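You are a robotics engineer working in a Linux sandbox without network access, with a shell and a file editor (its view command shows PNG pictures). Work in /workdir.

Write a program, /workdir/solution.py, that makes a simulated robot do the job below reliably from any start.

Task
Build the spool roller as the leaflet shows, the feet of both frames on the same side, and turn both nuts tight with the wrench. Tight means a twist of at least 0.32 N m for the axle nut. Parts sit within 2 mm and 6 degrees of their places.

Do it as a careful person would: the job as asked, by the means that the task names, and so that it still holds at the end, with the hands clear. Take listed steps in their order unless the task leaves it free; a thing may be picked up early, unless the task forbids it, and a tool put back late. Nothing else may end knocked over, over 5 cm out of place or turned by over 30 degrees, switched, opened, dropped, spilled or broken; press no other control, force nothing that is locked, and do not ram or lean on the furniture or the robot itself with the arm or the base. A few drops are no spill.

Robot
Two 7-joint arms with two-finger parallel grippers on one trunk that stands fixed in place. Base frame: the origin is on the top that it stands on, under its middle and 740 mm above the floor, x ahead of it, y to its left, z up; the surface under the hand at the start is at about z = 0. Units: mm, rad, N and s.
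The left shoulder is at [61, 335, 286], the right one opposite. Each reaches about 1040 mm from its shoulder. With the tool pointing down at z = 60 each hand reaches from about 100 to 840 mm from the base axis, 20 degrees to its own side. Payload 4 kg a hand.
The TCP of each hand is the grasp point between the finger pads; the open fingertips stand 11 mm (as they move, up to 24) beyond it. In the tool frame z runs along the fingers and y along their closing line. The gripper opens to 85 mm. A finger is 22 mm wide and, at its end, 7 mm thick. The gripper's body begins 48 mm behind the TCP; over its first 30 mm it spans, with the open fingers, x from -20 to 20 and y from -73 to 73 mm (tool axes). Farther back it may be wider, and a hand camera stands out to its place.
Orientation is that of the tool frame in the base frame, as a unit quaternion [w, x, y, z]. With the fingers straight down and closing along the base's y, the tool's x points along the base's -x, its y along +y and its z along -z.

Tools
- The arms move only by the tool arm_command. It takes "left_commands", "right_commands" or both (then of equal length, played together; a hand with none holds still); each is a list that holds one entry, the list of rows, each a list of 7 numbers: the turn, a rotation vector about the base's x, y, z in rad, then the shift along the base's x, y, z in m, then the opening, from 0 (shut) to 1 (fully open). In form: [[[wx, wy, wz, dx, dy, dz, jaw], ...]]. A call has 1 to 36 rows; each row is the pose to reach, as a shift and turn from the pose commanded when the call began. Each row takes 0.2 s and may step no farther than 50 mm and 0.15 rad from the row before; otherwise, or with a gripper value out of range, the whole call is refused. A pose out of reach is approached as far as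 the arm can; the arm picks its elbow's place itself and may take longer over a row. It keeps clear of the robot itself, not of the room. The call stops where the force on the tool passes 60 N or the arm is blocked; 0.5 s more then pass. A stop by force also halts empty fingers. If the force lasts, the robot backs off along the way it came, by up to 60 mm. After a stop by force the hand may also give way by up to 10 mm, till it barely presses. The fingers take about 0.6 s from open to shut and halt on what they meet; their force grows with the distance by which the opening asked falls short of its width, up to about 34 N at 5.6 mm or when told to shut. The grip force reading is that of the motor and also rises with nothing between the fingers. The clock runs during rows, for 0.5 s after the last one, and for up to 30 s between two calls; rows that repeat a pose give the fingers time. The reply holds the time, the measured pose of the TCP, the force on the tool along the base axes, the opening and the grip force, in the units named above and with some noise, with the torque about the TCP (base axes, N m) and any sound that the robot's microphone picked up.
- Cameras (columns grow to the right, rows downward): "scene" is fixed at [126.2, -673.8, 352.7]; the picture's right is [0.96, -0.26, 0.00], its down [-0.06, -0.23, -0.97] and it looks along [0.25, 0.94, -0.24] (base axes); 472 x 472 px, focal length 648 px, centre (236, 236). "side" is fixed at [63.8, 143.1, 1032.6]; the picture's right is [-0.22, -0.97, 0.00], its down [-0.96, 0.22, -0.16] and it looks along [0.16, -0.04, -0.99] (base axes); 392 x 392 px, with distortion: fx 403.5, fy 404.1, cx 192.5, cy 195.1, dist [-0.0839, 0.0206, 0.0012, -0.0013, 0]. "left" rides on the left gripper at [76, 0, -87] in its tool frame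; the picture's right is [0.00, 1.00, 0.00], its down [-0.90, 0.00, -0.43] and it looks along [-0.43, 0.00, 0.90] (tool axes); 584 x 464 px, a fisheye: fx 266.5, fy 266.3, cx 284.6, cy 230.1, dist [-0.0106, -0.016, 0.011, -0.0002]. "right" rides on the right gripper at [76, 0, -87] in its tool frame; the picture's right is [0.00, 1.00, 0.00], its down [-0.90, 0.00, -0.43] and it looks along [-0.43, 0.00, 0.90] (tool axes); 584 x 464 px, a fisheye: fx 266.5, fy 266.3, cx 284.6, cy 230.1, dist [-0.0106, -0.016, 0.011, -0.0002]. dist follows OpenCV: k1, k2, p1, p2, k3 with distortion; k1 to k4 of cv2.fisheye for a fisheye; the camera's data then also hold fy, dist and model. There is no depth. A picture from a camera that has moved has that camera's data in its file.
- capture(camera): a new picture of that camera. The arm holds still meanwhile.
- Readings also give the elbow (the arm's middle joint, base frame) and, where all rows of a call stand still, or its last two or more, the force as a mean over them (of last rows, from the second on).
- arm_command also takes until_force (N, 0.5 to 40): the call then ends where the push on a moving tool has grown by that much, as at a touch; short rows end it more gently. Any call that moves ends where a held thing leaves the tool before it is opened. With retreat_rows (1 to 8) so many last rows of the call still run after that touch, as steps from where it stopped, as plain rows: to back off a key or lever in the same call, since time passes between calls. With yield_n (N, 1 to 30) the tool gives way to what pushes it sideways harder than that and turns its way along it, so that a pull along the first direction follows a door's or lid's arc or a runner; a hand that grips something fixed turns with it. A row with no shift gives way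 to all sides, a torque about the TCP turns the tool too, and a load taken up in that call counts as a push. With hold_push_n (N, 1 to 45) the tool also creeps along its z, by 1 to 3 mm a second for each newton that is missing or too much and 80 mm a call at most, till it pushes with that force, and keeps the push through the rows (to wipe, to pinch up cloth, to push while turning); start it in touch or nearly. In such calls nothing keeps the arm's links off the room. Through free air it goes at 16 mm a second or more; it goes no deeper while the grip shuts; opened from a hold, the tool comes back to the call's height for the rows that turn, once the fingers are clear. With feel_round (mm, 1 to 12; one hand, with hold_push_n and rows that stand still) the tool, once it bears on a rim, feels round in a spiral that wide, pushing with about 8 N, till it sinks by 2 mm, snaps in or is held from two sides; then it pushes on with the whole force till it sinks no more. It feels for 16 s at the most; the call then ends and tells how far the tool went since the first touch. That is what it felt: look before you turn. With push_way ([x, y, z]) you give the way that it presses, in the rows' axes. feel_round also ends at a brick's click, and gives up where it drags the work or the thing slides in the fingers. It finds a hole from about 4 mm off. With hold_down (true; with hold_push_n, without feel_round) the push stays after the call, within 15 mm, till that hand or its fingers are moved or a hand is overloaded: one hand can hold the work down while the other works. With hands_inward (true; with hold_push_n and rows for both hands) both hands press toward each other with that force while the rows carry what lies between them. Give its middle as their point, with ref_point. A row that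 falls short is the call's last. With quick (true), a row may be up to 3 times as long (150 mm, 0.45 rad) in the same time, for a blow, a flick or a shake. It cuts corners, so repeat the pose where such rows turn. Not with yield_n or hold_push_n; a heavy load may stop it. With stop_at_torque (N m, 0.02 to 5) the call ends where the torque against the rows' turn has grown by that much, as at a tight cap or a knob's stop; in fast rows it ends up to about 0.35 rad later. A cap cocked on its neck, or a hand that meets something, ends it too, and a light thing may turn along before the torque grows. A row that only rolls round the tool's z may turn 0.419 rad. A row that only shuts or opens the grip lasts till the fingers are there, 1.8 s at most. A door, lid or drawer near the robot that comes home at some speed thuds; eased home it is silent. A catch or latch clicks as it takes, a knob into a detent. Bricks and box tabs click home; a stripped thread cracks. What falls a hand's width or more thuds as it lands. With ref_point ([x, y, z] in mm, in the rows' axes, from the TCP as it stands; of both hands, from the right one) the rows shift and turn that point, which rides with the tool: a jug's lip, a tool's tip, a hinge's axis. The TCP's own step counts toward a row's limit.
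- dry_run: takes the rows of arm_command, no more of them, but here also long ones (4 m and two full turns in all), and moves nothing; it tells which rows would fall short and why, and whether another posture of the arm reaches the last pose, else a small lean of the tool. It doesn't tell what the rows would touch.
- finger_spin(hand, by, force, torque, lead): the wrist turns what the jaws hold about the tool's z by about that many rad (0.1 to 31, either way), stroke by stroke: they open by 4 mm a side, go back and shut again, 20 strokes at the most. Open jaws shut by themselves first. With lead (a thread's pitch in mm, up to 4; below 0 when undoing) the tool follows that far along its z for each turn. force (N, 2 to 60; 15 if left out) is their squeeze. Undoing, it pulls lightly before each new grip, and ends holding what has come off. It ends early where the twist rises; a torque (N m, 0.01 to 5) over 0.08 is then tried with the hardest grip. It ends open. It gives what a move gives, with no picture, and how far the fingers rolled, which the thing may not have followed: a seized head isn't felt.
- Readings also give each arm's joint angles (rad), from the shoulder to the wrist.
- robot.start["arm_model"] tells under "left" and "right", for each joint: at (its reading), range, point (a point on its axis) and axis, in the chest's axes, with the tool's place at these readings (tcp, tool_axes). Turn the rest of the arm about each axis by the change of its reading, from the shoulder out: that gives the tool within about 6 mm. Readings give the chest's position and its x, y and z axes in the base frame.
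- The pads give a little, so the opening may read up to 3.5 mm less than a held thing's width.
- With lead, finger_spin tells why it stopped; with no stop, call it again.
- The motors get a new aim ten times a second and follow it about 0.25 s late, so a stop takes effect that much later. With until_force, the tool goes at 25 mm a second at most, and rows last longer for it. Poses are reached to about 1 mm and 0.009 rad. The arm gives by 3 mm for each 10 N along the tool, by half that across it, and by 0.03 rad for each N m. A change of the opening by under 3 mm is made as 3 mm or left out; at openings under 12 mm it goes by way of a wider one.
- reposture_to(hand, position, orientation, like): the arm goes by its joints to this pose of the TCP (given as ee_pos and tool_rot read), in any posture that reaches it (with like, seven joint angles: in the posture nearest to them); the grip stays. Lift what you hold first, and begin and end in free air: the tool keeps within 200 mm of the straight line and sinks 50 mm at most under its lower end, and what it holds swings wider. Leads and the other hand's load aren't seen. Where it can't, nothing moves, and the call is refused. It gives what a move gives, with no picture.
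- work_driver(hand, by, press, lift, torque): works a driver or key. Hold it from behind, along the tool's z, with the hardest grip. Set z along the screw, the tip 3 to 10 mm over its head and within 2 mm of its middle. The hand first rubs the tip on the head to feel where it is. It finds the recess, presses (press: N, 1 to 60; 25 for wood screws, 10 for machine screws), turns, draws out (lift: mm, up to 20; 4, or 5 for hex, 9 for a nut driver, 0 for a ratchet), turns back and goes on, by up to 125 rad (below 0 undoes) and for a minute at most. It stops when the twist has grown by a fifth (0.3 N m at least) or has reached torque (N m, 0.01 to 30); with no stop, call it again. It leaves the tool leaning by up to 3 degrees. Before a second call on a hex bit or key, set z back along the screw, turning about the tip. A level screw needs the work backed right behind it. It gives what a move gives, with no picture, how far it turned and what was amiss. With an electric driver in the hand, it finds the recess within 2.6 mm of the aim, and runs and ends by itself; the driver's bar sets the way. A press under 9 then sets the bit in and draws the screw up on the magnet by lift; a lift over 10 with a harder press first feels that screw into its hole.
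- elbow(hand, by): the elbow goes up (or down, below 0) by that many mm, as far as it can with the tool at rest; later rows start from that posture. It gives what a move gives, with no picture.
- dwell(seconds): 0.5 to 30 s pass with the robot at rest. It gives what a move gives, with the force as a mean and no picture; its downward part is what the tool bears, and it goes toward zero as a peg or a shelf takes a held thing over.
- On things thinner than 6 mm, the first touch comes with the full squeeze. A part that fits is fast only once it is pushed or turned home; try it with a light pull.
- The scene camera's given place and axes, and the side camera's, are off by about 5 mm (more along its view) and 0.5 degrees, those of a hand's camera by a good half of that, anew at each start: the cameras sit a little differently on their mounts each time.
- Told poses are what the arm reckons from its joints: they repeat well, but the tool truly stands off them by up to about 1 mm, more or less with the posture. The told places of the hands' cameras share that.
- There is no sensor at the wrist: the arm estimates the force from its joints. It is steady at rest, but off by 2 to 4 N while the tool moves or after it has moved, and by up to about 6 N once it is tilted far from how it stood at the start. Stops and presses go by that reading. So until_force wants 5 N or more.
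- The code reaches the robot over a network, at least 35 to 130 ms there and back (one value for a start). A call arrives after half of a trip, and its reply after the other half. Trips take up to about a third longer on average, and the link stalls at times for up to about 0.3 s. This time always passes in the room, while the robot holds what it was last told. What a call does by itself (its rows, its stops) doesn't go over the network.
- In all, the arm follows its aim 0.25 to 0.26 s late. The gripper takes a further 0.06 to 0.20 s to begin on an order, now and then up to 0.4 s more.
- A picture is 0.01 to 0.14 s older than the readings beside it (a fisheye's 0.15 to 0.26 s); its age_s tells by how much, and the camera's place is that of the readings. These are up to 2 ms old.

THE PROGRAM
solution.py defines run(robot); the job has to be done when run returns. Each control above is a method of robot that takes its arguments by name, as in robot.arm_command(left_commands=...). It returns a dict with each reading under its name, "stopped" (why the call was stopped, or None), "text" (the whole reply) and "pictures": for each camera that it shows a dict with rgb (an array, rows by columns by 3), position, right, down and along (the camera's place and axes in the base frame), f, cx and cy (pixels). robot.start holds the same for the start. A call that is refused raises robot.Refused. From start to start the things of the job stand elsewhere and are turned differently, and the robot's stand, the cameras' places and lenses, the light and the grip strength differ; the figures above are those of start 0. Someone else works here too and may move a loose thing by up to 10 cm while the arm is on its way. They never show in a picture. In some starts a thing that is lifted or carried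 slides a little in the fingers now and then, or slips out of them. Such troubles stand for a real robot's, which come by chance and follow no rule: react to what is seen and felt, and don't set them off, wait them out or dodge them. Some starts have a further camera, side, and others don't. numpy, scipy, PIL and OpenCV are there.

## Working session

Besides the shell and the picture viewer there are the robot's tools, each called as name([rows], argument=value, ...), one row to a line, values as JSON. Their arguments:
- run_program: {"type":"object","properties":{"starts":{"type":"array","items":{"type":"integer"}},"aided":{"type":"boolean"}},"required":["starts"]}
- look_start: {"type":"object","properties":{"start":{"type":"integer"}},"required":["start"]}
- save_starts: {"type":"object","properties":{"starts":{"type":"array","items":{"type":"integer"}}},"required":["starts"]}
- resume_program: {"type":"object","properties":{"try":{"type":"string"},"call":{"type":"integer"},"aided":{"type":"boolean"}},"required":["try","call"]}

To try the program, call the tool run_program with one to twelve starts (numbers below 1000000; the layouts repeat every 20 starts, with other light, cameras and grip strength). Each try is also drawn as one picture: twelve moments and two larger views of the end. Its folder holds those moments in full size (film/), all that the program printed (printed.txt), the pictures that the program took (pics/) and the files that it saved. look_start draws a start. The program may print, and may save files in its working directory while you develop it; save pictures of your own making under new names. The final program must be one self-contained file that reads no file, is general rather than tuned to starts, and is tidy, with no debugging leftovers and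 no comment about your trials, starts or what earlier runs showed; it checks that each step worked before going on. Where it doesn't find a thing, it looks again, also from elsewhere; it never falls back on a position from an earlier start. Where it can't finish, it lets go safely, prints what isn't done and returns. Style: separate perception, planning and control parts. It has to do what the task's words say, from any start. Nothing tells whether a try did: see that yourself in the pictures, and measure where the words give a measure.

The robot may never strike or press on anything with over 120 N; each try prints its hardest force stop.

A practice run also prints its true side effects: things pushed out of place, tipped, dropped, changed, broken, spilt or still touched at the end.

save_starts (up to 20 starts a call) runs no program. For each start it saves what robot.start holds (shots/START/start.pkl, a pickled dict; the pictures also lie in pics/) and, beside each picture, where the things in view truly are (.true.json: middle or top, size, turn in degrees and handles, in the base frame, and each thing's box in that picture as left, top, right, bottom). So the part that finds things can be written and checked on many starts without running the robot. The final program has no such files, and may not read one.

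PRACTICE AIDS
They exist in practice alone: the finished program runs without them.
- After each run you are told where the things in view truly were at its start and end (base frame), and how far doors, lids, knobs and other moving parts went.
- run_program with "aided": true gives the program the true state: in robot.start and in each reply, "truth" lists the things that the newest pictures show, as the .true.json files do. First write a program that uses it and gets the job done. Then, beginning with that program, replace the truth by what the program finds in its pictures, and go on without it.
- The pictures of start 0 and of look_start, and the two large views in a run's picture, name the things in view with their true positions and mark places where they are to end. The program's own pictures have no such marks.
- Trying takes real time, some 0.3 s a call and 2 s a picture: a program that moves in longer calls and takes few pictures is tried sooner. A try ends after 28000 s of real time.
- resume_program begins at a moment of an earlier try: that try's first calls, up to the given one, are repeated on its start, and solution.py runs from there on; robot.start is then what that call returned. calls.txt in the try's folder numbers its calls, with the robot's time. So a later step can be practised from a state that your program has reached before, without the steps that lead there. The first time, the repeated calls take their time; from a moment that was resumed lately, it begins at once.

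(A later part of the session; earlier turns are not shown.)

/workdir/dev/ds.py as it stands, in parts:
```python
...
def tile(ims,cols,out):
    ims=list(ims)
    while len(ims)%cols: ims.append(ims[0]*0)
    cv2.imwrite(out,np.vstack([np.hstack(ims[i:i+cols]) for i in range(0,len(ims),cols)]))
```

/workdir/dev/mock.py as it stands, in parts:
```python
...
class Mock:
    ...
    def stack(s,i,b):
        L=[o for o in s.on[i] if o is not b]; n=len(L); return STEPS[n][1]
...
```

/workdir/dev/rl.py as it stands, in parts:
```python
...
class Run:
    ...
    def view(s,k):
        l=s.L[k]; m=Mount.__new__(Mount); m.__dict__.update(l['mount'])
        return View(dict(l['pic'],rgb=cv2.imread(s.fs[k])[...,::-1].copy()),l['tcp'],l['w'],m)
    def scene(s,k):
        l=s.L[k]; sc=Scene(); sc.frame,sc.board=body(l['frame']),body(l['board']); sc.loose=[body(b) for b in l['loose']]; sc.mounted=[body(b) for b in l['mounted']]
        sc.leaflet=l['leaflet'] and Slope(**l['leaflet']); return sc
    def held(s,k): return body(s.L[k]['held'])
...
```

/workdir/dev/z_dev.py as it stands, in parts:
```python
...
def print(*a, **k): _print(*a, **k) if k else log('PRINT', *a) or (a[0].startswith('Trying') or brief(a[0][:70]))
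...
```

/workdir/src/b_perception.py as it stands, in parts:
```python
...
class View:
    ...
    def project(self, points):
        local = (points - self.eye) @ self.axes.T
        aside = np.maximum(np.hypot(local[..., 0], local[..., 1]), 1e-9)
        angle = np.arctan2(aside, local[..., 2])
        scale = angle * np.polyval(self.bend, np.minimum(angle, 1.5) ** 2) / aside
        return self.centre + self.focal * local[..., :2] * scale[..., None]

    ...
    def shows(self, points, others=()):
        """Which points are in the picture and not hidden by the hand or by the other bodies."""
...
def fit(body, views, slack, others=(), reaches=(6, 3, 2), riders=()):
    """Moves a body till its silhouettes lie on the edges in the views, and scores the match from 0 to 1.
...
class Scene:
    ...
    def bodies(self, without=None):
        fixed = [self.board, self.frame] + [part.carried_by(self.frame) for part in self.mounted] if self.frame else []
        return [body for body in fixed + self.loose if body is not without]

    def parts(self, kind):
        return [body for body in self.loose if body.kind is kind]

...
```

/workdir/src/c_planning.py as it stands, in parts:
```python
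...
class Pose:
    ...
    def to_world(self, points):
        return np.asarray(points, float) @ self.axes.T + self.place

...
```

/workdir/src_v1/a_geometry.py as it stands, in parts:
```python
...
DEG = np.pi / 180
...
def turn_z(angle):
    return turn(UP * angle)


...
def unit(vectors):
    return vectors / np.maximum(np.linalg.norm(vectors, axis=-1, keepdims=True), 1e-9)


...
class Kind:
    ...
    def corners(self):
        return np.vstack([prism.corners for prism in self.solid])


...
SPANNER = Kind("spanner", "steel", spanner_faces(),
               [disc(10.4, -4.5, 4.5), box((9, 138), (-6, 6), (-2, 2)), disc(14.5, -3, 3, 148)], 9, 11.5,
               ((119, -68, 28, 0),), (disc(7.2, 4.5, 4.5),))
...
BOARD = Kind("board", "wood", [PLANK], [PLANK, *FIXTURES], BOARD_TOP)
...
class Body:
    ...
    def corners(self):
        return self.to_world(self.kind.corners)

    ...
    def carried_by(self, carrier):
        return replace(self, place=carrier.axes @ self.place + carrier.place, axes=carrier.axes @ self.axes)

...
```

View /workdir/pics/z1.png

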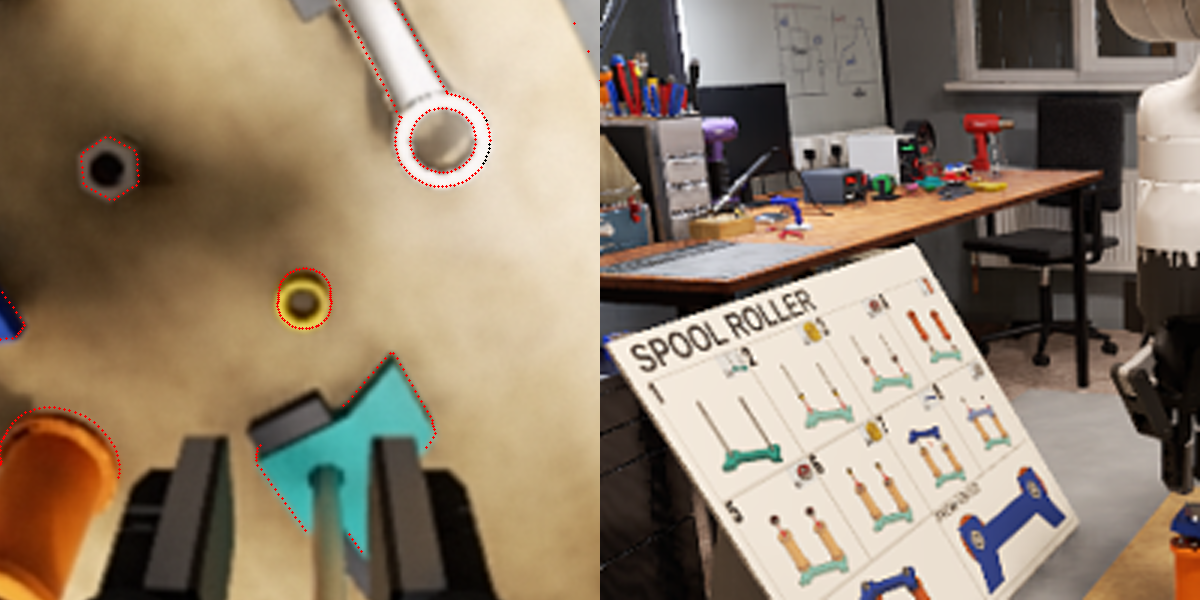

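```bash
cd /workdir && python3 - <<'P'
import cv2,numpy as np,glob
ims=[]
for f,(x,y) in (('runs/011_start147/film/11_713s.png',(345,150)),('runs/011_start147/film/04_122s.png',(315,140)),('runs/011_start147/film/10_669s.png',(320,150)),('runs/011_start147/film/06_217s.png',(310,130))):
    b=cv2.imread(f); ims.append(cv2.resize(b[y-80:y+80,x-70:x+70],None,fx=3,fy=3,interpolation=cv2.INTER_CUBIC))
cv2.imwrite('pics/z2.png',np.hstack(ims))
P
```

```text
(no output)
```

View /workdir/pics/z2.png

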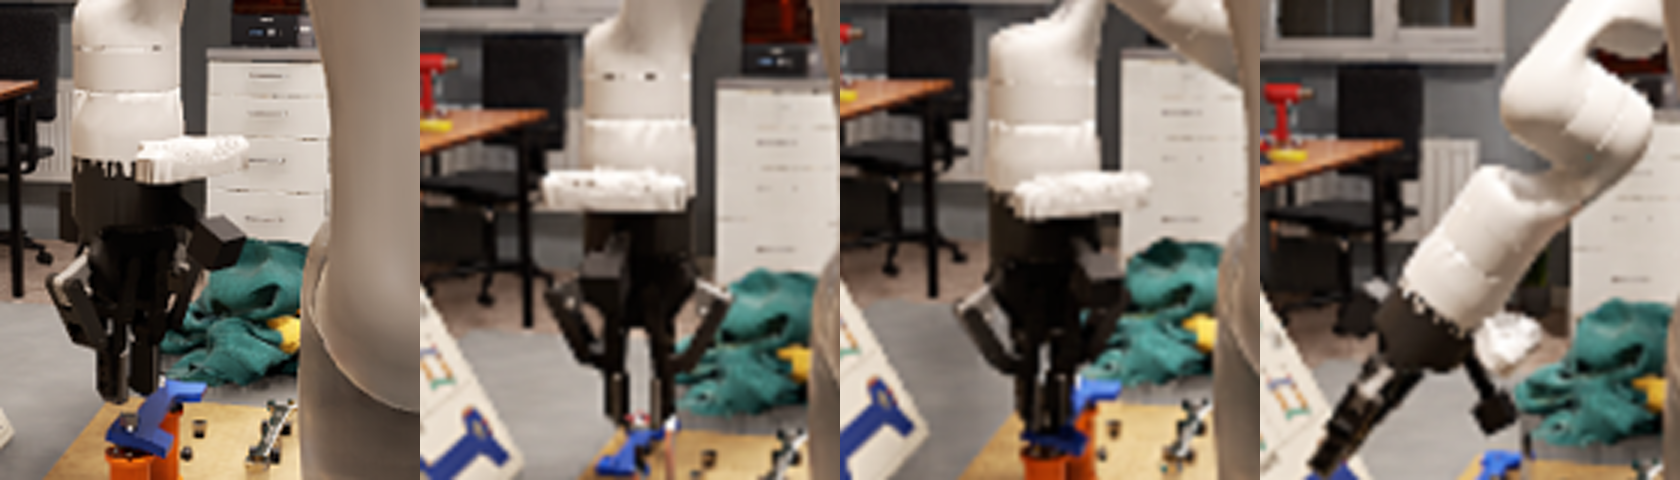

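```bash
cd /workdir && cat > dev/t11.py <<'P'
import sys; sys.path.insert(0,'dev')
from rl import *
import time
for name in sys.argv[1:]:
    r=Run(name); board=None; out=[]
    for k,l in enumerate(r.L):
        if k<11 or not l['why'].startswith(('take','hover','inspect')): continue
        sc=r.scene(k); T=[t for t in l['truth'] if 'board' in t['name']][0]
        board=board or sc.board; v=r.view(k)
        t0=time.time(); others=sc.bodies()[1:]+([r.held(k).carried_by(v.hand[0])] if l['held'] else [])
        b=fit(board,[v],(2,2,0,0,0,0.01),others); dt=time.time()-t0
        if b.score>0.3: board=b
        tb=Body(BOARD,np.array([*T['centre'][:2],7.]),turn_z(T['yaw']*DEG))
        def err(x): return np.abs((x.corners()-tb.corners())[:,:2]).max()
        out.append('%s%.1f/%.1f(%.1f)'%(l['why'][0],err(sc.board),err(board),b.score))
    print(name,' '.join(out),dt)
P
python3 dev/t11.py 011_start142 011_start144 011_start151 011_start149
```

```text
Traceback (most recent call last):
  File "/workdir/dev/t11.py", line 8, in <module>
    sc=r.scene(k); T=[t for t in l['truth'] if 'board' in t['name']][0]
                     ~~~~~~~~~~~~~~~~~~~~~~~~~~~~~~~~~~~~~~~~~~~~~~~^^^
IndexError: list index out of range
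```

```bash
cd /workdir && sed -i "s/T=\[t for t in l\['truth'\] if 'board' in t\['name'\]\]\[0\]/T=([t for t in l['truth'] if 'board' in t['name']] or [T])[0]/" dev/t11.py && python3 dev/t11.py 011_start142 011_start144 011_start151 011_start149
```

```text
011_start142 t1.3/2.6(0.8) h1.3/2.8(0.9) i1.6/2.8(0.9) t2.3/3.6(0.9) h2.3/1.7(0.9) i1.5/1.5(0.9) t1.1/2.2(0.9) h1.1/2.3(0.9) i1.1/2.4(0.9) t1.4/1.8(0.9) h1.4/1.7(0.9) i1.2/1.8(0.9) t2.1/1.8(0.9) h2.1/2.4(0.9) i1.9/2.4(0.9) t2.4/2.0(0.9) h2.4/1.6(1.0) i1.8/1.6(1.0) t3.0/1.1(0.9) h3.0/2.2(0.9) i6.4/2.1(0.9) t6.2/2.0(1.0) h6.2/1.4(1.0) i5.6/1.5(1.0) t1.0/1.5(1.0) h1.0/0.9(0.9) i2.1/1.0(0.9) t3.0/1.9(0.8) t3.0/2.3(0.7) t3.0/0.5(0.9) h3.0/1.4(0.9) i3.0/1.2(0.9) t3.9/2.3(0.9) h3.9/1.8(0.9) i3.1/1.8(0.9) t2.5/1.2(1.0) h2.5/1.9(0.9) i1.7/1.4(0.9) i7.2/1.6(0.9) i6.3/1.6(0.9) i6.3/1.7(0.9) i4.5/1.7(0.9) i4.5/0.8(0.9) i1.0/0.7(1.0) i4.5/0.7(1.0) i4.5/1.0(0.9) 0.015845537185668945
011_start144 t1.0/1.4(1.0) h1.0/1.6(1.0) i1.4/1.7(1.0) t1.8/1.8(0.9) h1.8/1.2(1.0) i1.3/1.2(1.0) t1.6/1.6(1.0) h1.6/1.1(1.0) i1.1/1.3(0.9) t1.9/1.8(1.0) h1.9/1.4(1.0) i3.1/1.4(1.0) t1.6/2.7(0.9) h1.6/1.5(0.9) t22.4/1.0(0.9) t22.4/1.2(0.9) h22.4/1.1(0.9) t36.4/1.3(1.0) h36.4/1.6(0.9) t7.6/0.8(0.9) t7.6/1.0(0.9) h7.6/0.8(0.9) i6.2/0.8(0.9) t6.7/0.5(0.9) t6.7/0.5(0.9) h6.7/1.7(0.9) i7.5/1.7(0.9) t6.3/1.5(0.9) h6.3/2.1(0.9) i7.3/2.0(0.9) t6.7/1.6(0.9) h6.7/2.6(1.0) i5.9/2.7(1.0) t6.0/0.6(0.9) h6.0/0.7(0.9) i5.5/0.4(0.9) t5.3/3.0(0.9) t5.3/2.9(1.0) h5.3/1.4(1.0) i4.8/1.5(1.0) t5.3/0.8(0.9) h5.3/1.9(1.0) i4.7/1.5(1.0) t5.9/2.2(1.0) h5.9/2.3(1.0) i4.7/1.6(0.9) i5.5/1.8(0.9) 0.018329858779907227
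011_start151 t0.7/1.5(0.9) h0.7/0.9(0.8) i1.6/0.8(0.9) t2.6/2.1(0.9) t2.6/1.1(0.9) h2.6/1.9(0.9) i1.8/1.6(0.9) t1.5/1.0(0.9) h1.5/1.4(0.9) i1.1/1.2(0.9) t0.8/0.8(0.9) h0.8/2.4(0.9) i2.2/1.9(0.9) t1.2/1.0(0.9) h1.2/0.3(0.9) i1.1/1.1(0.9) t2.4/1.1(0.9) t2.4/0.9(0.9) h2.4/1.8(0.9) i1.4/2.0(0.9) t2.2/0.3(0.9) h2.2/1.5(0.9) i0.5/1.5(0.9) t1.4/0.5(0.9) h1.4/0.9(0.9) i3.2/0.9(0.9) t3.2/1.8(0.9) h3.2/1.3(0.9) i2.1/1.2(0.9) t1.3/0.6(1.0) h1.3/4.8(0.9) i4.1/1.9(0.9) t2.1/2.7(0.8) h2.1/1.0(0.9) t1.6/1.8(0.9) t1.6/0.6(1.0) h1.6/1.0(0.9) i1.7/1.3(0.9) t2.0/0.9(1.0) t2.0/2.3(0.9) t2.0/0.7(1.0) t2.0/1.4(0.9) h2.0/0.9(0.9) t1.0/1.2(0.9) t1.0/1.6(0.7) h1.0/1.5(0.9) t1.1/1.3(0.9) t1.1/1.1(0.8) h1.1/1.2(0.9) i2.0/1.4(0.9) i1.1/1.6(0.9) i1.1/1.6(1.0) 0.015244245529174805
011_start149 t1.7/3.5(0.8) h1.7/3.7(0.9) i1.9/3.6(0.9) t1.7/3.7(0.9) h1.7/3.6(0.9) i3.7/3.7(0.9) t2.5/2.5(1.0) h2.5/2.4(0.9) i2.7/2.2(0.9) t2.1/2.5(1.0) h2.1/2.7(0.9) i2.0/2.6(0.9) t2.6/2.9(0.9) t2.6/1.0(0.9) t2.6/1.7(0.9) h2.6/2.5(0.9) i3.1/2.5(0.9) t1.8/2.7(0.9) t1.8/3.0(0.9) t1.8/3.1(1.0) t1.8/2.4(0.9) h1.8/1.9(0.9) i1.7/2.4(0.9) t2.5/1.4(0.9) h2.5/2.3(0.8) i2.4/2.6(0.8) t2.2/1.4(0.9) h2.2/1.6(0.9) i1.7/1.6(0.9) t2.5/1.3(0.9) h2.5/2.3(0.9) i3.8/2.0(0.9) t2.4/2.5(0.9) t2.4/2.9(0.9) t2.4/2.1(0.8) h2.4/2.3(0.9) i1.2/2.7(1.0) t1.7/3.2(0.9) h1.7/2.3(0.9) i2.2/2.5(0.9) t2.5/2.2(1.0) h2.5/3.6(1.0) i2.5/3.0(0.9) t4.0/2.2(0.9) h4.0/3.1(1.0) i5.4/1.9(0.9) i4.2/1.9(0.9) i4.3/2.1(0.9) i2.9/2.1(0.9) i3.3/2.4(0.9) t2.4/1.0(0.9) h2.4/2.2(1.0) i3.1/3.4(0.9) i1.4/3.0(0.9) i5.6/3.0(1.0) i4.9/2.5(0.9) t5.0/2.2(0.9) t5.0/2.4(1.0) 0.015468358993530273
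```

```bash
cd /workdir && grep -rh -i "finger_spin\|too hard\|rolled" runs/00*/printed.txt runs/010*/printed.txt runs/00*/calls.txt 2>/dev/null | cut -c1-420 | head -30; cat dev/x5.py | tail -20
```

```text
spin r t 371.3 [ 305.6 -139.1  146.8] F [-1.7  0.   0.6] T [-0.06, -0.16, 0.0] w 20.0 0.1 j7 -2.489  ['stops so far: 3, the hardest at 72 N', 'fingers rolled: 17.628', 'strokes: 7']
spin r t 434.2 [ 304.1 -139.8  145. ] F [-1.7  0.9  0.9] T [-0.17, -0.18, 0.01] w 20.0 0.1 j7 -3.061  ['stops so far: 3, the hardest at 72 N', 'fingers rolled: 14.137', 'strokes: 6']
spin r t 506.4 [ 304.2 -139.8  143.8] F [-1.8 -0.4  0.6] T [0.03, -0.17, 0.02] w 20.3 0.0 j7 -3.058  ['stops so far: 3, the hardest at 72 N', 'fingers rolled: 15.708', 'strokes: 6']
spin r t 580.1 [ 303.9 -139.7  144.1] F [1.3 0.3 1.9] T [0.05, -0.03, 0.04] w 7.5 37.0 j7 -0.82 the grip shut on nothing ['stops so far: 3, the hardest at 72 N', 'fingers rolled: 9.634', 'strokes: 5', 'stopped: the grip shut on nothing']
spin r t 616.8 [305.2 -38.5 159.1] F [-2.  -0.5  1.4] T [0.1, -0.21, 0.09] w 0.0 29.7 j7 -0.513 the grip shut on nothing ['heard: thud', 'stops so far: 3, the hardest at 72 N', 'fingers rolled: 3.142', 'strokes: 2', 'stopped: the grip shut on nothing']
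spin r t 374.9 [305.1 -40.1 147.1] F [ 0.6 -0.8  2.3] T [0.04, 0.01, 0.15] w 21.2 0.1 j7 -3.06  ['fingers rolled: 15.533', 'strokes: 6']
spin r t 434.1 [304.3 -39.9 144.3] F [0.3 0.1 1.4] T [-0.09, -0.12, 0.11] w 21.2 0.1 j7 -3.058  ['fingers rolled: 12.741', 'strokes: 5']
spin r t 493.7 [303.9 -40.5 142.8] F [-0.7  0.2  0.6] T [0.06, -0.11, 0.08] w 20.9 0.1 j7 -1.759 it turns too hard, or the strokes slip, at about 0.35 N m ['fingers rolled: 9.442', 'strokes: 6', 'stopped: it turns too hard, or the strokes slip, at about 0.35 N m']
spin r t 529.2 [303.9  61.2 150.1] F [-0.2  1.2  2.1] T [-0.27, -0.11, 0.25] w 0.0 26.1 j7 -0.335 the grip shut on nothing ['fingers rolled: 2.618', 'strokes: 2', 'stopped: the grip shut on nothing']
spin r t 304.9 [ 304.2 -140.   141.2] F [ 1.2 -1.4  0.5] T [0.15, 0.3, -0.1] w 0.0 26.6 j7 -0.654 the grip shut on nothing ['heard: thud', 'fingers rolled: 3.491', 'strokes: 2', 'stopped: the grip shut on nothing']
spin r t 342.3 [304.8 -39.8 141.7] F [ 0.9 -1.1 -0.6] T [0.16, 0.21, 0.1] w 0.0 26.4 j7 -0.517 the grip shut on nothing ['fingers rolled: 3.142', 'strokes: 2', 'stopped: the grip shut on nothing']
spin r t 366.3 [300.2 -40.4 147.4] F [ 1.1 -0.8 -0.5] T [0.26, 0.07, 0.13] w 20.0 0.1 j7 -3.054  ['fingers rolled: 15.708', 'strokes: 6']
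spin r t 438.4 [300.9 -40.8 143.4] F [ 1.5 -1.4 -1. ] T [0.21, 0.31, 0.26] w 20.0 0.0 j7 -3.058  ['fingers rolled: 15.708', 'strokes: 6']
spin r t 492.7 [301.2 -40.4 142.2] F [ 0.1 -0.7 -0.2] T [0.1, -0.02, 0.03] w 20.5 0.0 j7 -0.684 it turns too hard, or the strokes slip, at about 0.48 N m ['fingers rolled: 5.847', 'strokes: 6', 'stopped: it turns too hard, or the strokes slip, at about 0.48 N m']
spin r t 566.6 [305.1  58.8 151.4] F [-0.2 -2.1 -0.6] T [0.31, -0.03, 0.15] w 0.0 35.8 j7 -0.433 the grip shut on nothing ['fingers rolled: 12.043', 'strokes: 5', 'stopped: the grip shut on nothing']
217 371.3 s finger_spin
219 434.2 s finger_spin
221 506.4 s finger_spin
223 580.1 s finger_spin
238 616.8 s finger_spin
222 374.9 s finger_spin
224 434.1 s finger_spin
226 493.7 s finger_spin
241 529.2 s finger_spin
231 304.9 s finger_spin
246 342.3 s finger_spin
223 366.3 s finger_spin
225 438.4 s finger_spin
227 492.7 s finger_spin
242 566.6 s finger_spin
        if np.linalg.norm(R.p-p)>3: print('short',p,R.p)
        R.cap(); allt.append(getattr(R,'truth',None))
    def clip(p,lo=300,hi=690):
        d=np.array(p[:2])-S; n=np.linalg.norm(d); return [*(S+d*np.clip(n,lo,hi)/n),p[2]]
    L.move([L.p[0],L.p[1],380],settle=0); L.move([400,470,380])
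    go([400,-20,340],0)
    af=things(tr,'axle frame')[0]; yaw=np.radians(af['yaw']); u=np.array([np.cos(yaw),np.sin(yaw)]); v=np.array([-u[1],u[0]])
    c=np.array(af['centre'][:2])+9*v; pv=np.arctan2(v[1],v[0])
    for k in (-190,0,190): go(clip([*(c+k*u+50*v),225]),pv if rho(clip([*(c+k*u+50*v),225]),pv)<5.9 and rho(clip([*(c+k*u+50*v),225]),pv)>0.4 else pv-0.5)
    for r,z,o in ((5.6,165,0),(4.2,200,40),(2.7,165,0),(1.0,200,30)):
        psi=az(c)+r; go([*(c+o*np.array([np.cos(psi),np.sin(psi)])),z],psi)
    pts=[t['centre'] for n in('axle spacer','flanged roller') for t in things(tr,n)]
    pts=[p for p in pts if p[2]<10 or 15<p[2]<40 and p[2]!=18][:3]
    pts+=[[*(c+178*u),0],[*(c+143*u-68*v),0],[*(c+200*u+70*v),0],[*(c-168*u-15*v),0]]
    for p in pts:
        q=clip([p[0],p[1],150],280,700); q2=np.array(q); 
        psi=pv+np.pi if (np.array(p[:2])-c)@v<60 else pv
        if not 0.4<rho(q,psi)<5.9: psi-=0.6
        go(q,psi)
    pickle.dump(allt,open('truth.pkl','wb'))
```

```bash
cd /workdir && cat dev/mock.py
```

```text
"""kinematic mock with flat rendering, for logic tests"""
from ds import *
import time,traceback
S=globals(); src(S,'a-e'); DRIFT=0
KN={'axle spacer':SPACER,'flanged roller':ROLLER}
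COL={'board':(205,170,120),'axle frame':(60,190,180),'side frame':(60,90,220),'spacer':(225,205,50),'roller':(240,130,30),'bearing':(140,140,145),'nut':(150,150,158),'spanner':(150,150,158)}
def layout(s,rng):
    th={}
    for f in glob.glob(f'/workdir/shots/{s}/pics/*.true.json'):
        for t in json.load(open(f))['things']: th[(t['name'],tuple(t.get('centre',[0])))]=t
    if s<12 and os.path.exists(f'/workdir/runs/008_start{100+s}/truth.pkl'):
        for t in views008(S,100+s)[2]:
            if not any(k[0]==t['name'] and apart(k[1],t['centre'])<5 for k in th): th[(t['name'],tuple(t['centre']))]=t
    T=list(th.values()); af=[t for t in T if t['name']=='axle frame'][0]; yaw=af['yaw']*DEG
    c=np.array(af['centre'])+turn_z(yaw)@[0,9,0]; sc=Scene()
    sc.board=Body(BOARD,at_height(c,7),turn_z(yaw)); sc.frame=Body(AXLE_FRAME,at_height(c,18),turn_z(yaw))
    for k in (BEARING,NUT,SIDE_FRAME,SPANNER): sc.loose+=[sc.holder(k,h) for h in k.holders]
    for t in T:
        if t['name'] in KN:
            k=KN[t['name']]; p=np.array(t['centre']); A=np.eye(3)
            if abs(t['tilt']-90)<45:
                A=turn_z((t['yaw']+(90 if k is SPACER else 0))*DEG)@turn_y(t['tilt']*DEG)
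                if k is SPACER: p[2]=6.5 if p[2]<10 else 20.5
            sc.loose.append(Body(k,p,A))
    while len(sc.parts(SPACER))<4: sc.loose.append(Body(SPACER,at_height(sc.board.to_world([-307,88,0]),4),np.eye(3)))
    lf=[t for t in T if 'leaflet' in t['name']]
    if lf: a=lf[0]['yaw']*DEG; back=way(a+np.pi/2); sc.leaflet=Slope(at_height(lf[0]['centre'],0)-back*(96.5-0),back,1.73,210)
    else: back=way(yaw+np.pi/2); sc.leaflet=Slope(at_height(c,0)+150*back,back,1.73,210)
    for r in sc.parts(ROLLER):
        if not r.upright:
            d=max((r.corners()-sc.leaflet.foot)@back-r.corners()[:,2]/1.73)
            if d>0: sc.leaflet.foot=sc.leaflet.foot+back*d
    return sc
class Mock:
    class Refused(Exception): pass
    def __init__(s,n,seed=0,chaos=0):
        s.rng=np.random.default_rng(seed); s.sc=layout(n,s.rng); st=pickle.load(open(f'/workdir/shots/{n}/start.pkl','rb')); s.chaos=chaos
        s.t=0; s.calls=0; s.pics=0; s.H={}; s.on={0:[],1:[]}; s.tight={}; s.warned=set(); s.turned={}
        for h in('left','right'):
            R=Rotation.from_quat(np.roll(st[h+'_tool_rot'],-1)).as_matrix()
            s.H[h]=dict(p=np.array(st[h+'_ee_pos']),R=R,w=85.,held=None,limb=Limb(st['arm_model'][h],st['chest position']),tq=0.)
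        s.pic={h:dict(st['pictures'][h]) for h in s.H}; s.start=dict(st); s.start.update(s.reply()); s.start['pictures']={h:s.shot(h,False) for h in s.H}
    def pose(s,h): d=s.H[h]; return Pose(d['p'],heading(d['R'][:,1])-np.pi/2,np.arctan2(d['R'][2,0],-d['R'][2,2]))
    def reply(s,stopped=None):
        r={'stopped':stopped,'t':round(s.t,1),'text':''}
        for h,d in s.H.items():
            j=(d['limb'].roll(s.pose(h))-np.pi)*(1 if h=='right' else -1)
            r.update({h+'_ee_pos':d['p']+s.rng.normal(0,.1,3),h+'_tool_rot':np.roll(Rotation.from_matrix(d['R']).as_quat(),1).round(3),h+'_gripper_width':d['w'],h+'_wrist_force':[0,0,0],h+'_wrist_torque':[0,0,d['tq']],h+'_joint angles':[0]*6+[j],h+'_finger_force':0})
        return r
    def warn(s,m):
        if m[:14] not in s.warned: print('   !!',m,'t',round(s.t))
        s.warned.add(m[:14])
    def axle(s,p):
        for i,x in enumerate(AXLE_X):
            if apart(s.sc.frame.to_world([x,0,0]),p)<1.6: return i
    def stack(s,i,b):
        L=[o for o in s.on[i] if o is not b]; n=len(L); return STEPS[n][1]
    def rest_z(s,b):
        if b.kind is SIDE_FRAME and s.axle(b.to_world([50,0,0])) is not None: return 112
        i=s.axle(b.place)
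        if b.kind is SPANNER and i is not None: return 120.5
        if i is not None and b.kind is NUT: return 127.25-1.25*s.turned.get(i,0)/6.283
        if i is not None: return s.stack(i,b)
        if b.kind is SPANNER and apart(b.place,s.sc.holder(SPANNER,SPANNER.holders[0]).place)<3: return 28
        if any(apart(s.sc.frame.to_world([x,0,0]),b.place)<9 for x in AXLE_X) and b.place[2]>120: return 126+b.kind.height/2
        if any(apart(s.sc.holder(b.kind,h).place,b.place)<2 for h in b.kind.holders): return b.kind.holders[0][2]
        return b.place[2]-b.corners()[:,2].min()+floor_under(s.sc.board,b.place)
    def drop(s,b,far=0):
        if far:
            R=Relief(s.sc,[],without=b); sp=[p for p,r in R.free_spots(20 if b.kind in(SPACER,NUT,BEARING) else 42) if apart(p,b.place)<far]
            if not sp: return
            b.place=at_height(sp[s.rng.integers(len(sp))],50)
        if abs(b.axes[2,2])>0.75: b.axes=turn_z(b.yaw)
        i=s.axle(b.place); ax=[0,1] if b.kind is SIDE_FRAME and s.rest_z(b)==112 else [] if i is None or b.kind is SPANNER else [i]
        for k in ax:
            if b not in s.on[k]: s.on[k].append(b)
        if ax and b.kind is not SIDE_FRAME: b.place=at_height(s.sc.frame.to_world([AXLE_X[i],0,0]),b.place[2])
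        b.place=at_height(b.place,max(b.place[2],125) if ax and b.kind is BEARING else s.rest_z(b))
    def arm_command(s,until_force=None,stop_at_torque=None,ref_point=None,**k):
        (key,(rows,)),=k.items(); h=key.split('_')[0]; d=s.H[h]; s.calls+=1; s.t+=.6
        if not 1<=len(rows)<=36: raise s.Refused('rows')
        p0,R0=d['p'].copy(),d['R'].copy(); last=np.zeros(6); ref=np.zeros(3) if ref_point is None else np.array(ref_point)
        for r in rows:
            r=np.array(r); dw=turn_vector(turn(r[:3])@turn(last[:3]).T); ds=np.linalg.norm(r[3:6]-last[3:6])*1000
            roll=np.linalg.norm(np.cross(unit(dw),d['R'][:,2]))<.02 and ds<.01
            if ds>50 or np.linalg.norm(dw)>(.419 if roll else .15) or not 0<=r[6]<=1: raise s.Refused(f'step {ds} {dw}')
            last=r[:6]; s.t+=max(.2,ds/25 if until_force else 0); rho=d['limb'].roll(s.pose(h)); zb=d['p'][2]
            d['p']=p0+ref+r[3:6]*1000-turn(r[:3])@ref; d['R']=turn(r[:3])@R0; P=s.pose(h); q=d['limb'].posture(P)
            if not(245<q[0]<733) or not 10*DEG<q[3]<350*DEG or abs(q[3]-rho)>1: s.warn(f'reach {h} {q} {P}')
            w=r[6]*85; b=d['held']
            if b and w>d['w']: d['held']=None; s.drop(b[0]); b=None
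            if not b and w<d['w']:
                for o in s.sc.loose:
                    c=(o.corners()-P.place)@P.axes; m=(abs(c[:,0])<11)&(c[:,2]<finger_reach(20))&(c[:,2]>-12)
                    l=(o.place-P.place)@P.axes
                    ok=abs(l[1])<8 and abs(l[0])<(30 if o.kind is SPANNER else 11) and c[:,2].min()<finger_reach(20)-2 and c[:,2].max()>0 and not(o.kind not in (NUT,) and any(o in v for v in s.on.values()))
                    if ok:
                        ww={SPANNER:11.5,SIDE_FRAME:18}.get(o.kind,32 if o.kind is ROLLER and not o.upright and np.ptp(c[:,1])<45 else np.ptp(c[:,1]))
                        if w<ww: b=d['held']=(o,o.within(P)); b[1].place[1]=np.round(l[1]/5)*5*(o.kind is SIDE_FRAME); d['w']=ww; break
            if not b: d['w']=w
            stop=None
            if b:
                o=b[0]; n=b[1].carried_by(P); o.place,o.axes=n.place,n.axes; i=s.axle(o.place)
                if o.kind is NUT and i is not None and o.place[2]<128.5:
                    s.turned[i]=s.turned.get(i,0)-dw[2]
                    if s.turned[i]>38: s.turned[i]=38; stop='torque'
                if o.kind is SPANNER and i is not None and o.place[2]<123:
                    s.tight[i]=max(s.tight.get(i,0),d['tq']); d['tq']=max(d['tq']-dw[2],0)
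                else: d['tq']=0
                z=s.rest_z(o)
                if o.place[2]<z-.01 and d['p'][2]<zb-.01:
                    if until_force: d['p'][2]+=z-o.place[2]; o.place[2]=z; stop='force'
                    elif o.place[2]<z-7: s.warn(f'unguarded {o.kind.name}')
                if s.chaos and o.place[2]>140 and s.rng.random()<s.chaos*.01 and o.kind not in(SIDE_FRAME,SPANNER):
                    print('   ~ slip',o.kind.name); d['held']=None; d['w']=0; s.drop(o,130); return s.reply('slipped')
            else:
                e=P.to_world([-11*(P.tilt>.1),0,finger_reach(d['w'])]); i=s.axle(e)
                if i is not None and d['w']<(24 if s.on[i] and s.on[i][-1].kind is ROLLER else 12) and s.on[i]:
                    o=s.on[i][-1]; low=126 if d['w']<8 else s.stack(i,o)+o.kind.height/2
                    if e[2]<low:
                        d['p'][2]+=low-e[2]; e[2]=low; stop='force'
                        if not until_force: s.warn('unguarded push')
                    o.place[2]=min(o.place[2],e[2]-o.kind.height/2)
            if P.place[2]<300:
                f,u=(s.pose(h).to_world(x[::3]) for x in hand_points(round(d['w']),round(d['w']))); pts=np.vstack([f,u])
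                if (s.sc.leaflet.heights(pts,265)>pts[:,2]).any(): s.warn('hits leaflet/table')
                for o in s.sc.bodies():
                    if b and o is b[0] or (o.kind is not BOARD and apart(o.place,P.place)>250): continue
                    l=o.to_local(pts[pts[:,2]<127])
                    for pr in o.kind.solid:
                        if len(l) and (np.max(l@pr.normals.T-pr.offsets,axis=1)<-.7).any(): s.warn(f'hits {o.kind.name} {P}')
            if stop: return s.reply(stop)
        if s.chaos and not d['held'] and 110<d['p'][2]<130 and s.rng.random()<.05*s.chaos:
            o=min(s.sc.loose,key=lambda o:apart(o.place,d['p']))
            if not any(o in v for v in s.on.values()) and o.kind not in(SIDE_FRAME,SPANNER): print('   ~ moved',o.kind.name); s.drop(o,100)
        return s.reply()
    def dwell(s,seconds): s.t+=seconds+.1; s.calls+=1; return s.reply()
    def shot(s,h,draw=True):
        d=s.H[h]; A=np.array([[0,1,0],[-.9033,0,-.429],[-.429,0,.9033]])@d['R'].T
        pic=dict(s.pic[h],position=d['p']+d['R']@CAMERA_PLACE,right=A[0],down=A[1],along=A[2])
        if not draw: return pic
        v=View(pic,d['p'],d['w'],Mount(pic,d['p'],d['R'])); im=np.full((464*2,584*2,3),(150,155,160),np.uint8); jobs=[]
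        def add(b,pr,col,bias=0):
            o=pr.outline; n=np.maximum((np.linalg.norm(np.roll(o,-1,0)-o,axis=1)/15).astype(int),1)
            o=np.vstack([a+(c-a)*np.arange(k)[:,None]/k for a,c,k in zip(o,np.roll(o,-1,0),n)])
            W=b.to_world(np.vstack([np.c_[o,o[:,0]*0+z] for z in(pr.low,pr.high)]))
            if (unit(W-v.eye)@v.axes[2]).max()>.3: jobs.append((W[:,2].max()+bias-100*(pr is PLANK),W,col))
        for b in s.sc.bodies():
            for pr in b.kind.solid if b.kind is not SPANNER else b.kind.seen:
                if pr in AXLES:
                    for z in range(4,108,4): add(b,disc(4,z,z+4,pr.outline[:,0].mean()),(130,130,135),-.1)
                elif b.kind is ROLLER and pr.high-pr.low>50:
                    add(b,pr,(225,120,28))
                else: add(b,pr,(60,60,60) if pr in NEST or pr in FIXTURES else COL[b.kind.name],-3*(pr in NEST))
            if b.kind is BEARING: add(b,b.kind.seen[0],(150,45,50),.01); add(b,b.kind.holes[0],(140,140,145),.02)
            if b.kind is SPANNER: add(b,b.kind.holes[0],COL['board'],.02)
            if b.kind is SPACER and b.upright: add(b,disc(4.2,4,4),(110,95,30),.02)
        for pr in v.hand[0].kind.solid[:6]: add(v.hand[0],pr,(30,30,30),-17 if pr.high>15 else 0)
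        for _,W,col in sorted(jobs,key=lambda j:j[0]):
            cv2.fillConvexPoly(im,cv2.convexHull(np.round((v.project(W)*2+.5)*16).astype(np.int32)),col,cv2.LINE_8,4)
        pic['rgb']=cv2.resize(im,(584,464),interpolation=cv2.INTER_AREA); return pic
    def capture(s,camera): s.pics+=1; s.last=s.shot(camera); return {'pictures':{camera:s.last}}
if __name__=='__main__':
    chaos=float(os.environ.get('CHAOS',0))
    for n in [int(a) for a in sys.argv[1:]]:
        m=Mock(n%20,n,chaos); find_leaflet=lambda v,b:replace(m.sc.leaflet,half_width=255); t0=time.time(); print('== layout',n,flush=True)
        _pick=Job.pick; log=[]
        def pick(self,part,g): log.append(f'{g.arm.side[0]}:{part.kind.name[:4]}{"" if g.direct else "*"}'+(f'/{g.pose.tilt/DEG:.0f}' if g.pose.tilt else '')); _pick(self,part,g)
        Job.pick=pick
        if 'hooked' not in S:
            hooked=1; _g=Planner.grasp; _h=Scene.height_over; _i=Scene.in_hand
            def g_(self,part,seat=None):
                try: return _g(self,part,seat)
                except Trouble: print('   fail',part.kind.name,part.place,part.axes[:,2],min(m.sc.parts(part.kind),key=lambda o:apart(o.place,part.place)).place); raise
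            def h_(self,seat,view): h=_h(self,seat,view); log.append('h-' if h is None else 'h%.1f'%h); return h
            def i_(self,held,view):
                r=held; t=[d['held'][1] for d in m.H.values() if d['held']][0]; log.append('i%.1f>%.1f'%(np.linalg.norm((held.place-t.place)[:2]),np.linalg.norm((r.place-t.place)[:2]))); return r
            Planner.grasp=g_; Scene.height_over=h_; Scene.in_hand=i_
        try: run(m)
        except SystemExit: pass
        except Exception: traceback.print_exc()
        Job.pick=_pick
        if hasattr(m,'last'): cv2.imwrite('/workdir/pics/mock.png',m.last['rgb'][...,::-1])
        print('  ',' '.join(log)); print('   t %.0f calls %d pics %d cpu %.0f'%(m.t,m.calls,m.pics,time.time()-t0),[[round(b.place[2]) for b in v] for v in m.on.values()],m.tight,flush=True)
```

```bash
cd /workdir && python3 - <<'P'
import sys; sys.path.insert(0,'dev')
from rl import *
ims=[]
for st in range(140,152):
    r=Run('011_start%d'%st); best=None
    for k,l in enumerate(r.L):
        sc=r.scene(k) if l['frame'] else None
        if not sc or not sc.parts(SPANNER): continue
        sp=sc.parts(SPANNER)[0]; v=r.view(k)
        for j,x in enumerate((0,148)):
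            p=sp.to_world([x,0,4]); d=np.linalg.norm(p-v.eye)/max(unit(v.eye-p)[2],.1)**2
            if v.shows(p[None])[0]: ims.append((j,d,v,sp,x))
out=[]
for j in (0,1):
    row=[]
    for _,d,v,sp,x in sorted([i for i in ims if i[0]==j],key=lambda i:i[1])[:4]:
        g=np.stack(np.meshgrid(np.linspace(-22,22,352),np.linspace(22,-22,352)),-1)
        P=sp.to_world(np.dstack([g[...,0]+x,g[...,1],g[...,0]*0+(4.5 if j==0 else 3)]).reshape(-1,3))
        px=v.project(P).reshape(352,352,2).astype(np.float32)
        im=cv2.remap(v.rgb[...,::-1].copy(),px[...,0],px[...,1],cv2.INTER_LANCZOS4); out.append(im); print(j,d)
tile(out,4,'pics/z3.png')
P
```

```text
0 178.25421841447653
0 179.25462379163218
0 183.03058048720177
0 185.1941812213133
1 179.47107260037245
1 196.59447732073676
1 196.79273474840576
1 197.37576985212633
```

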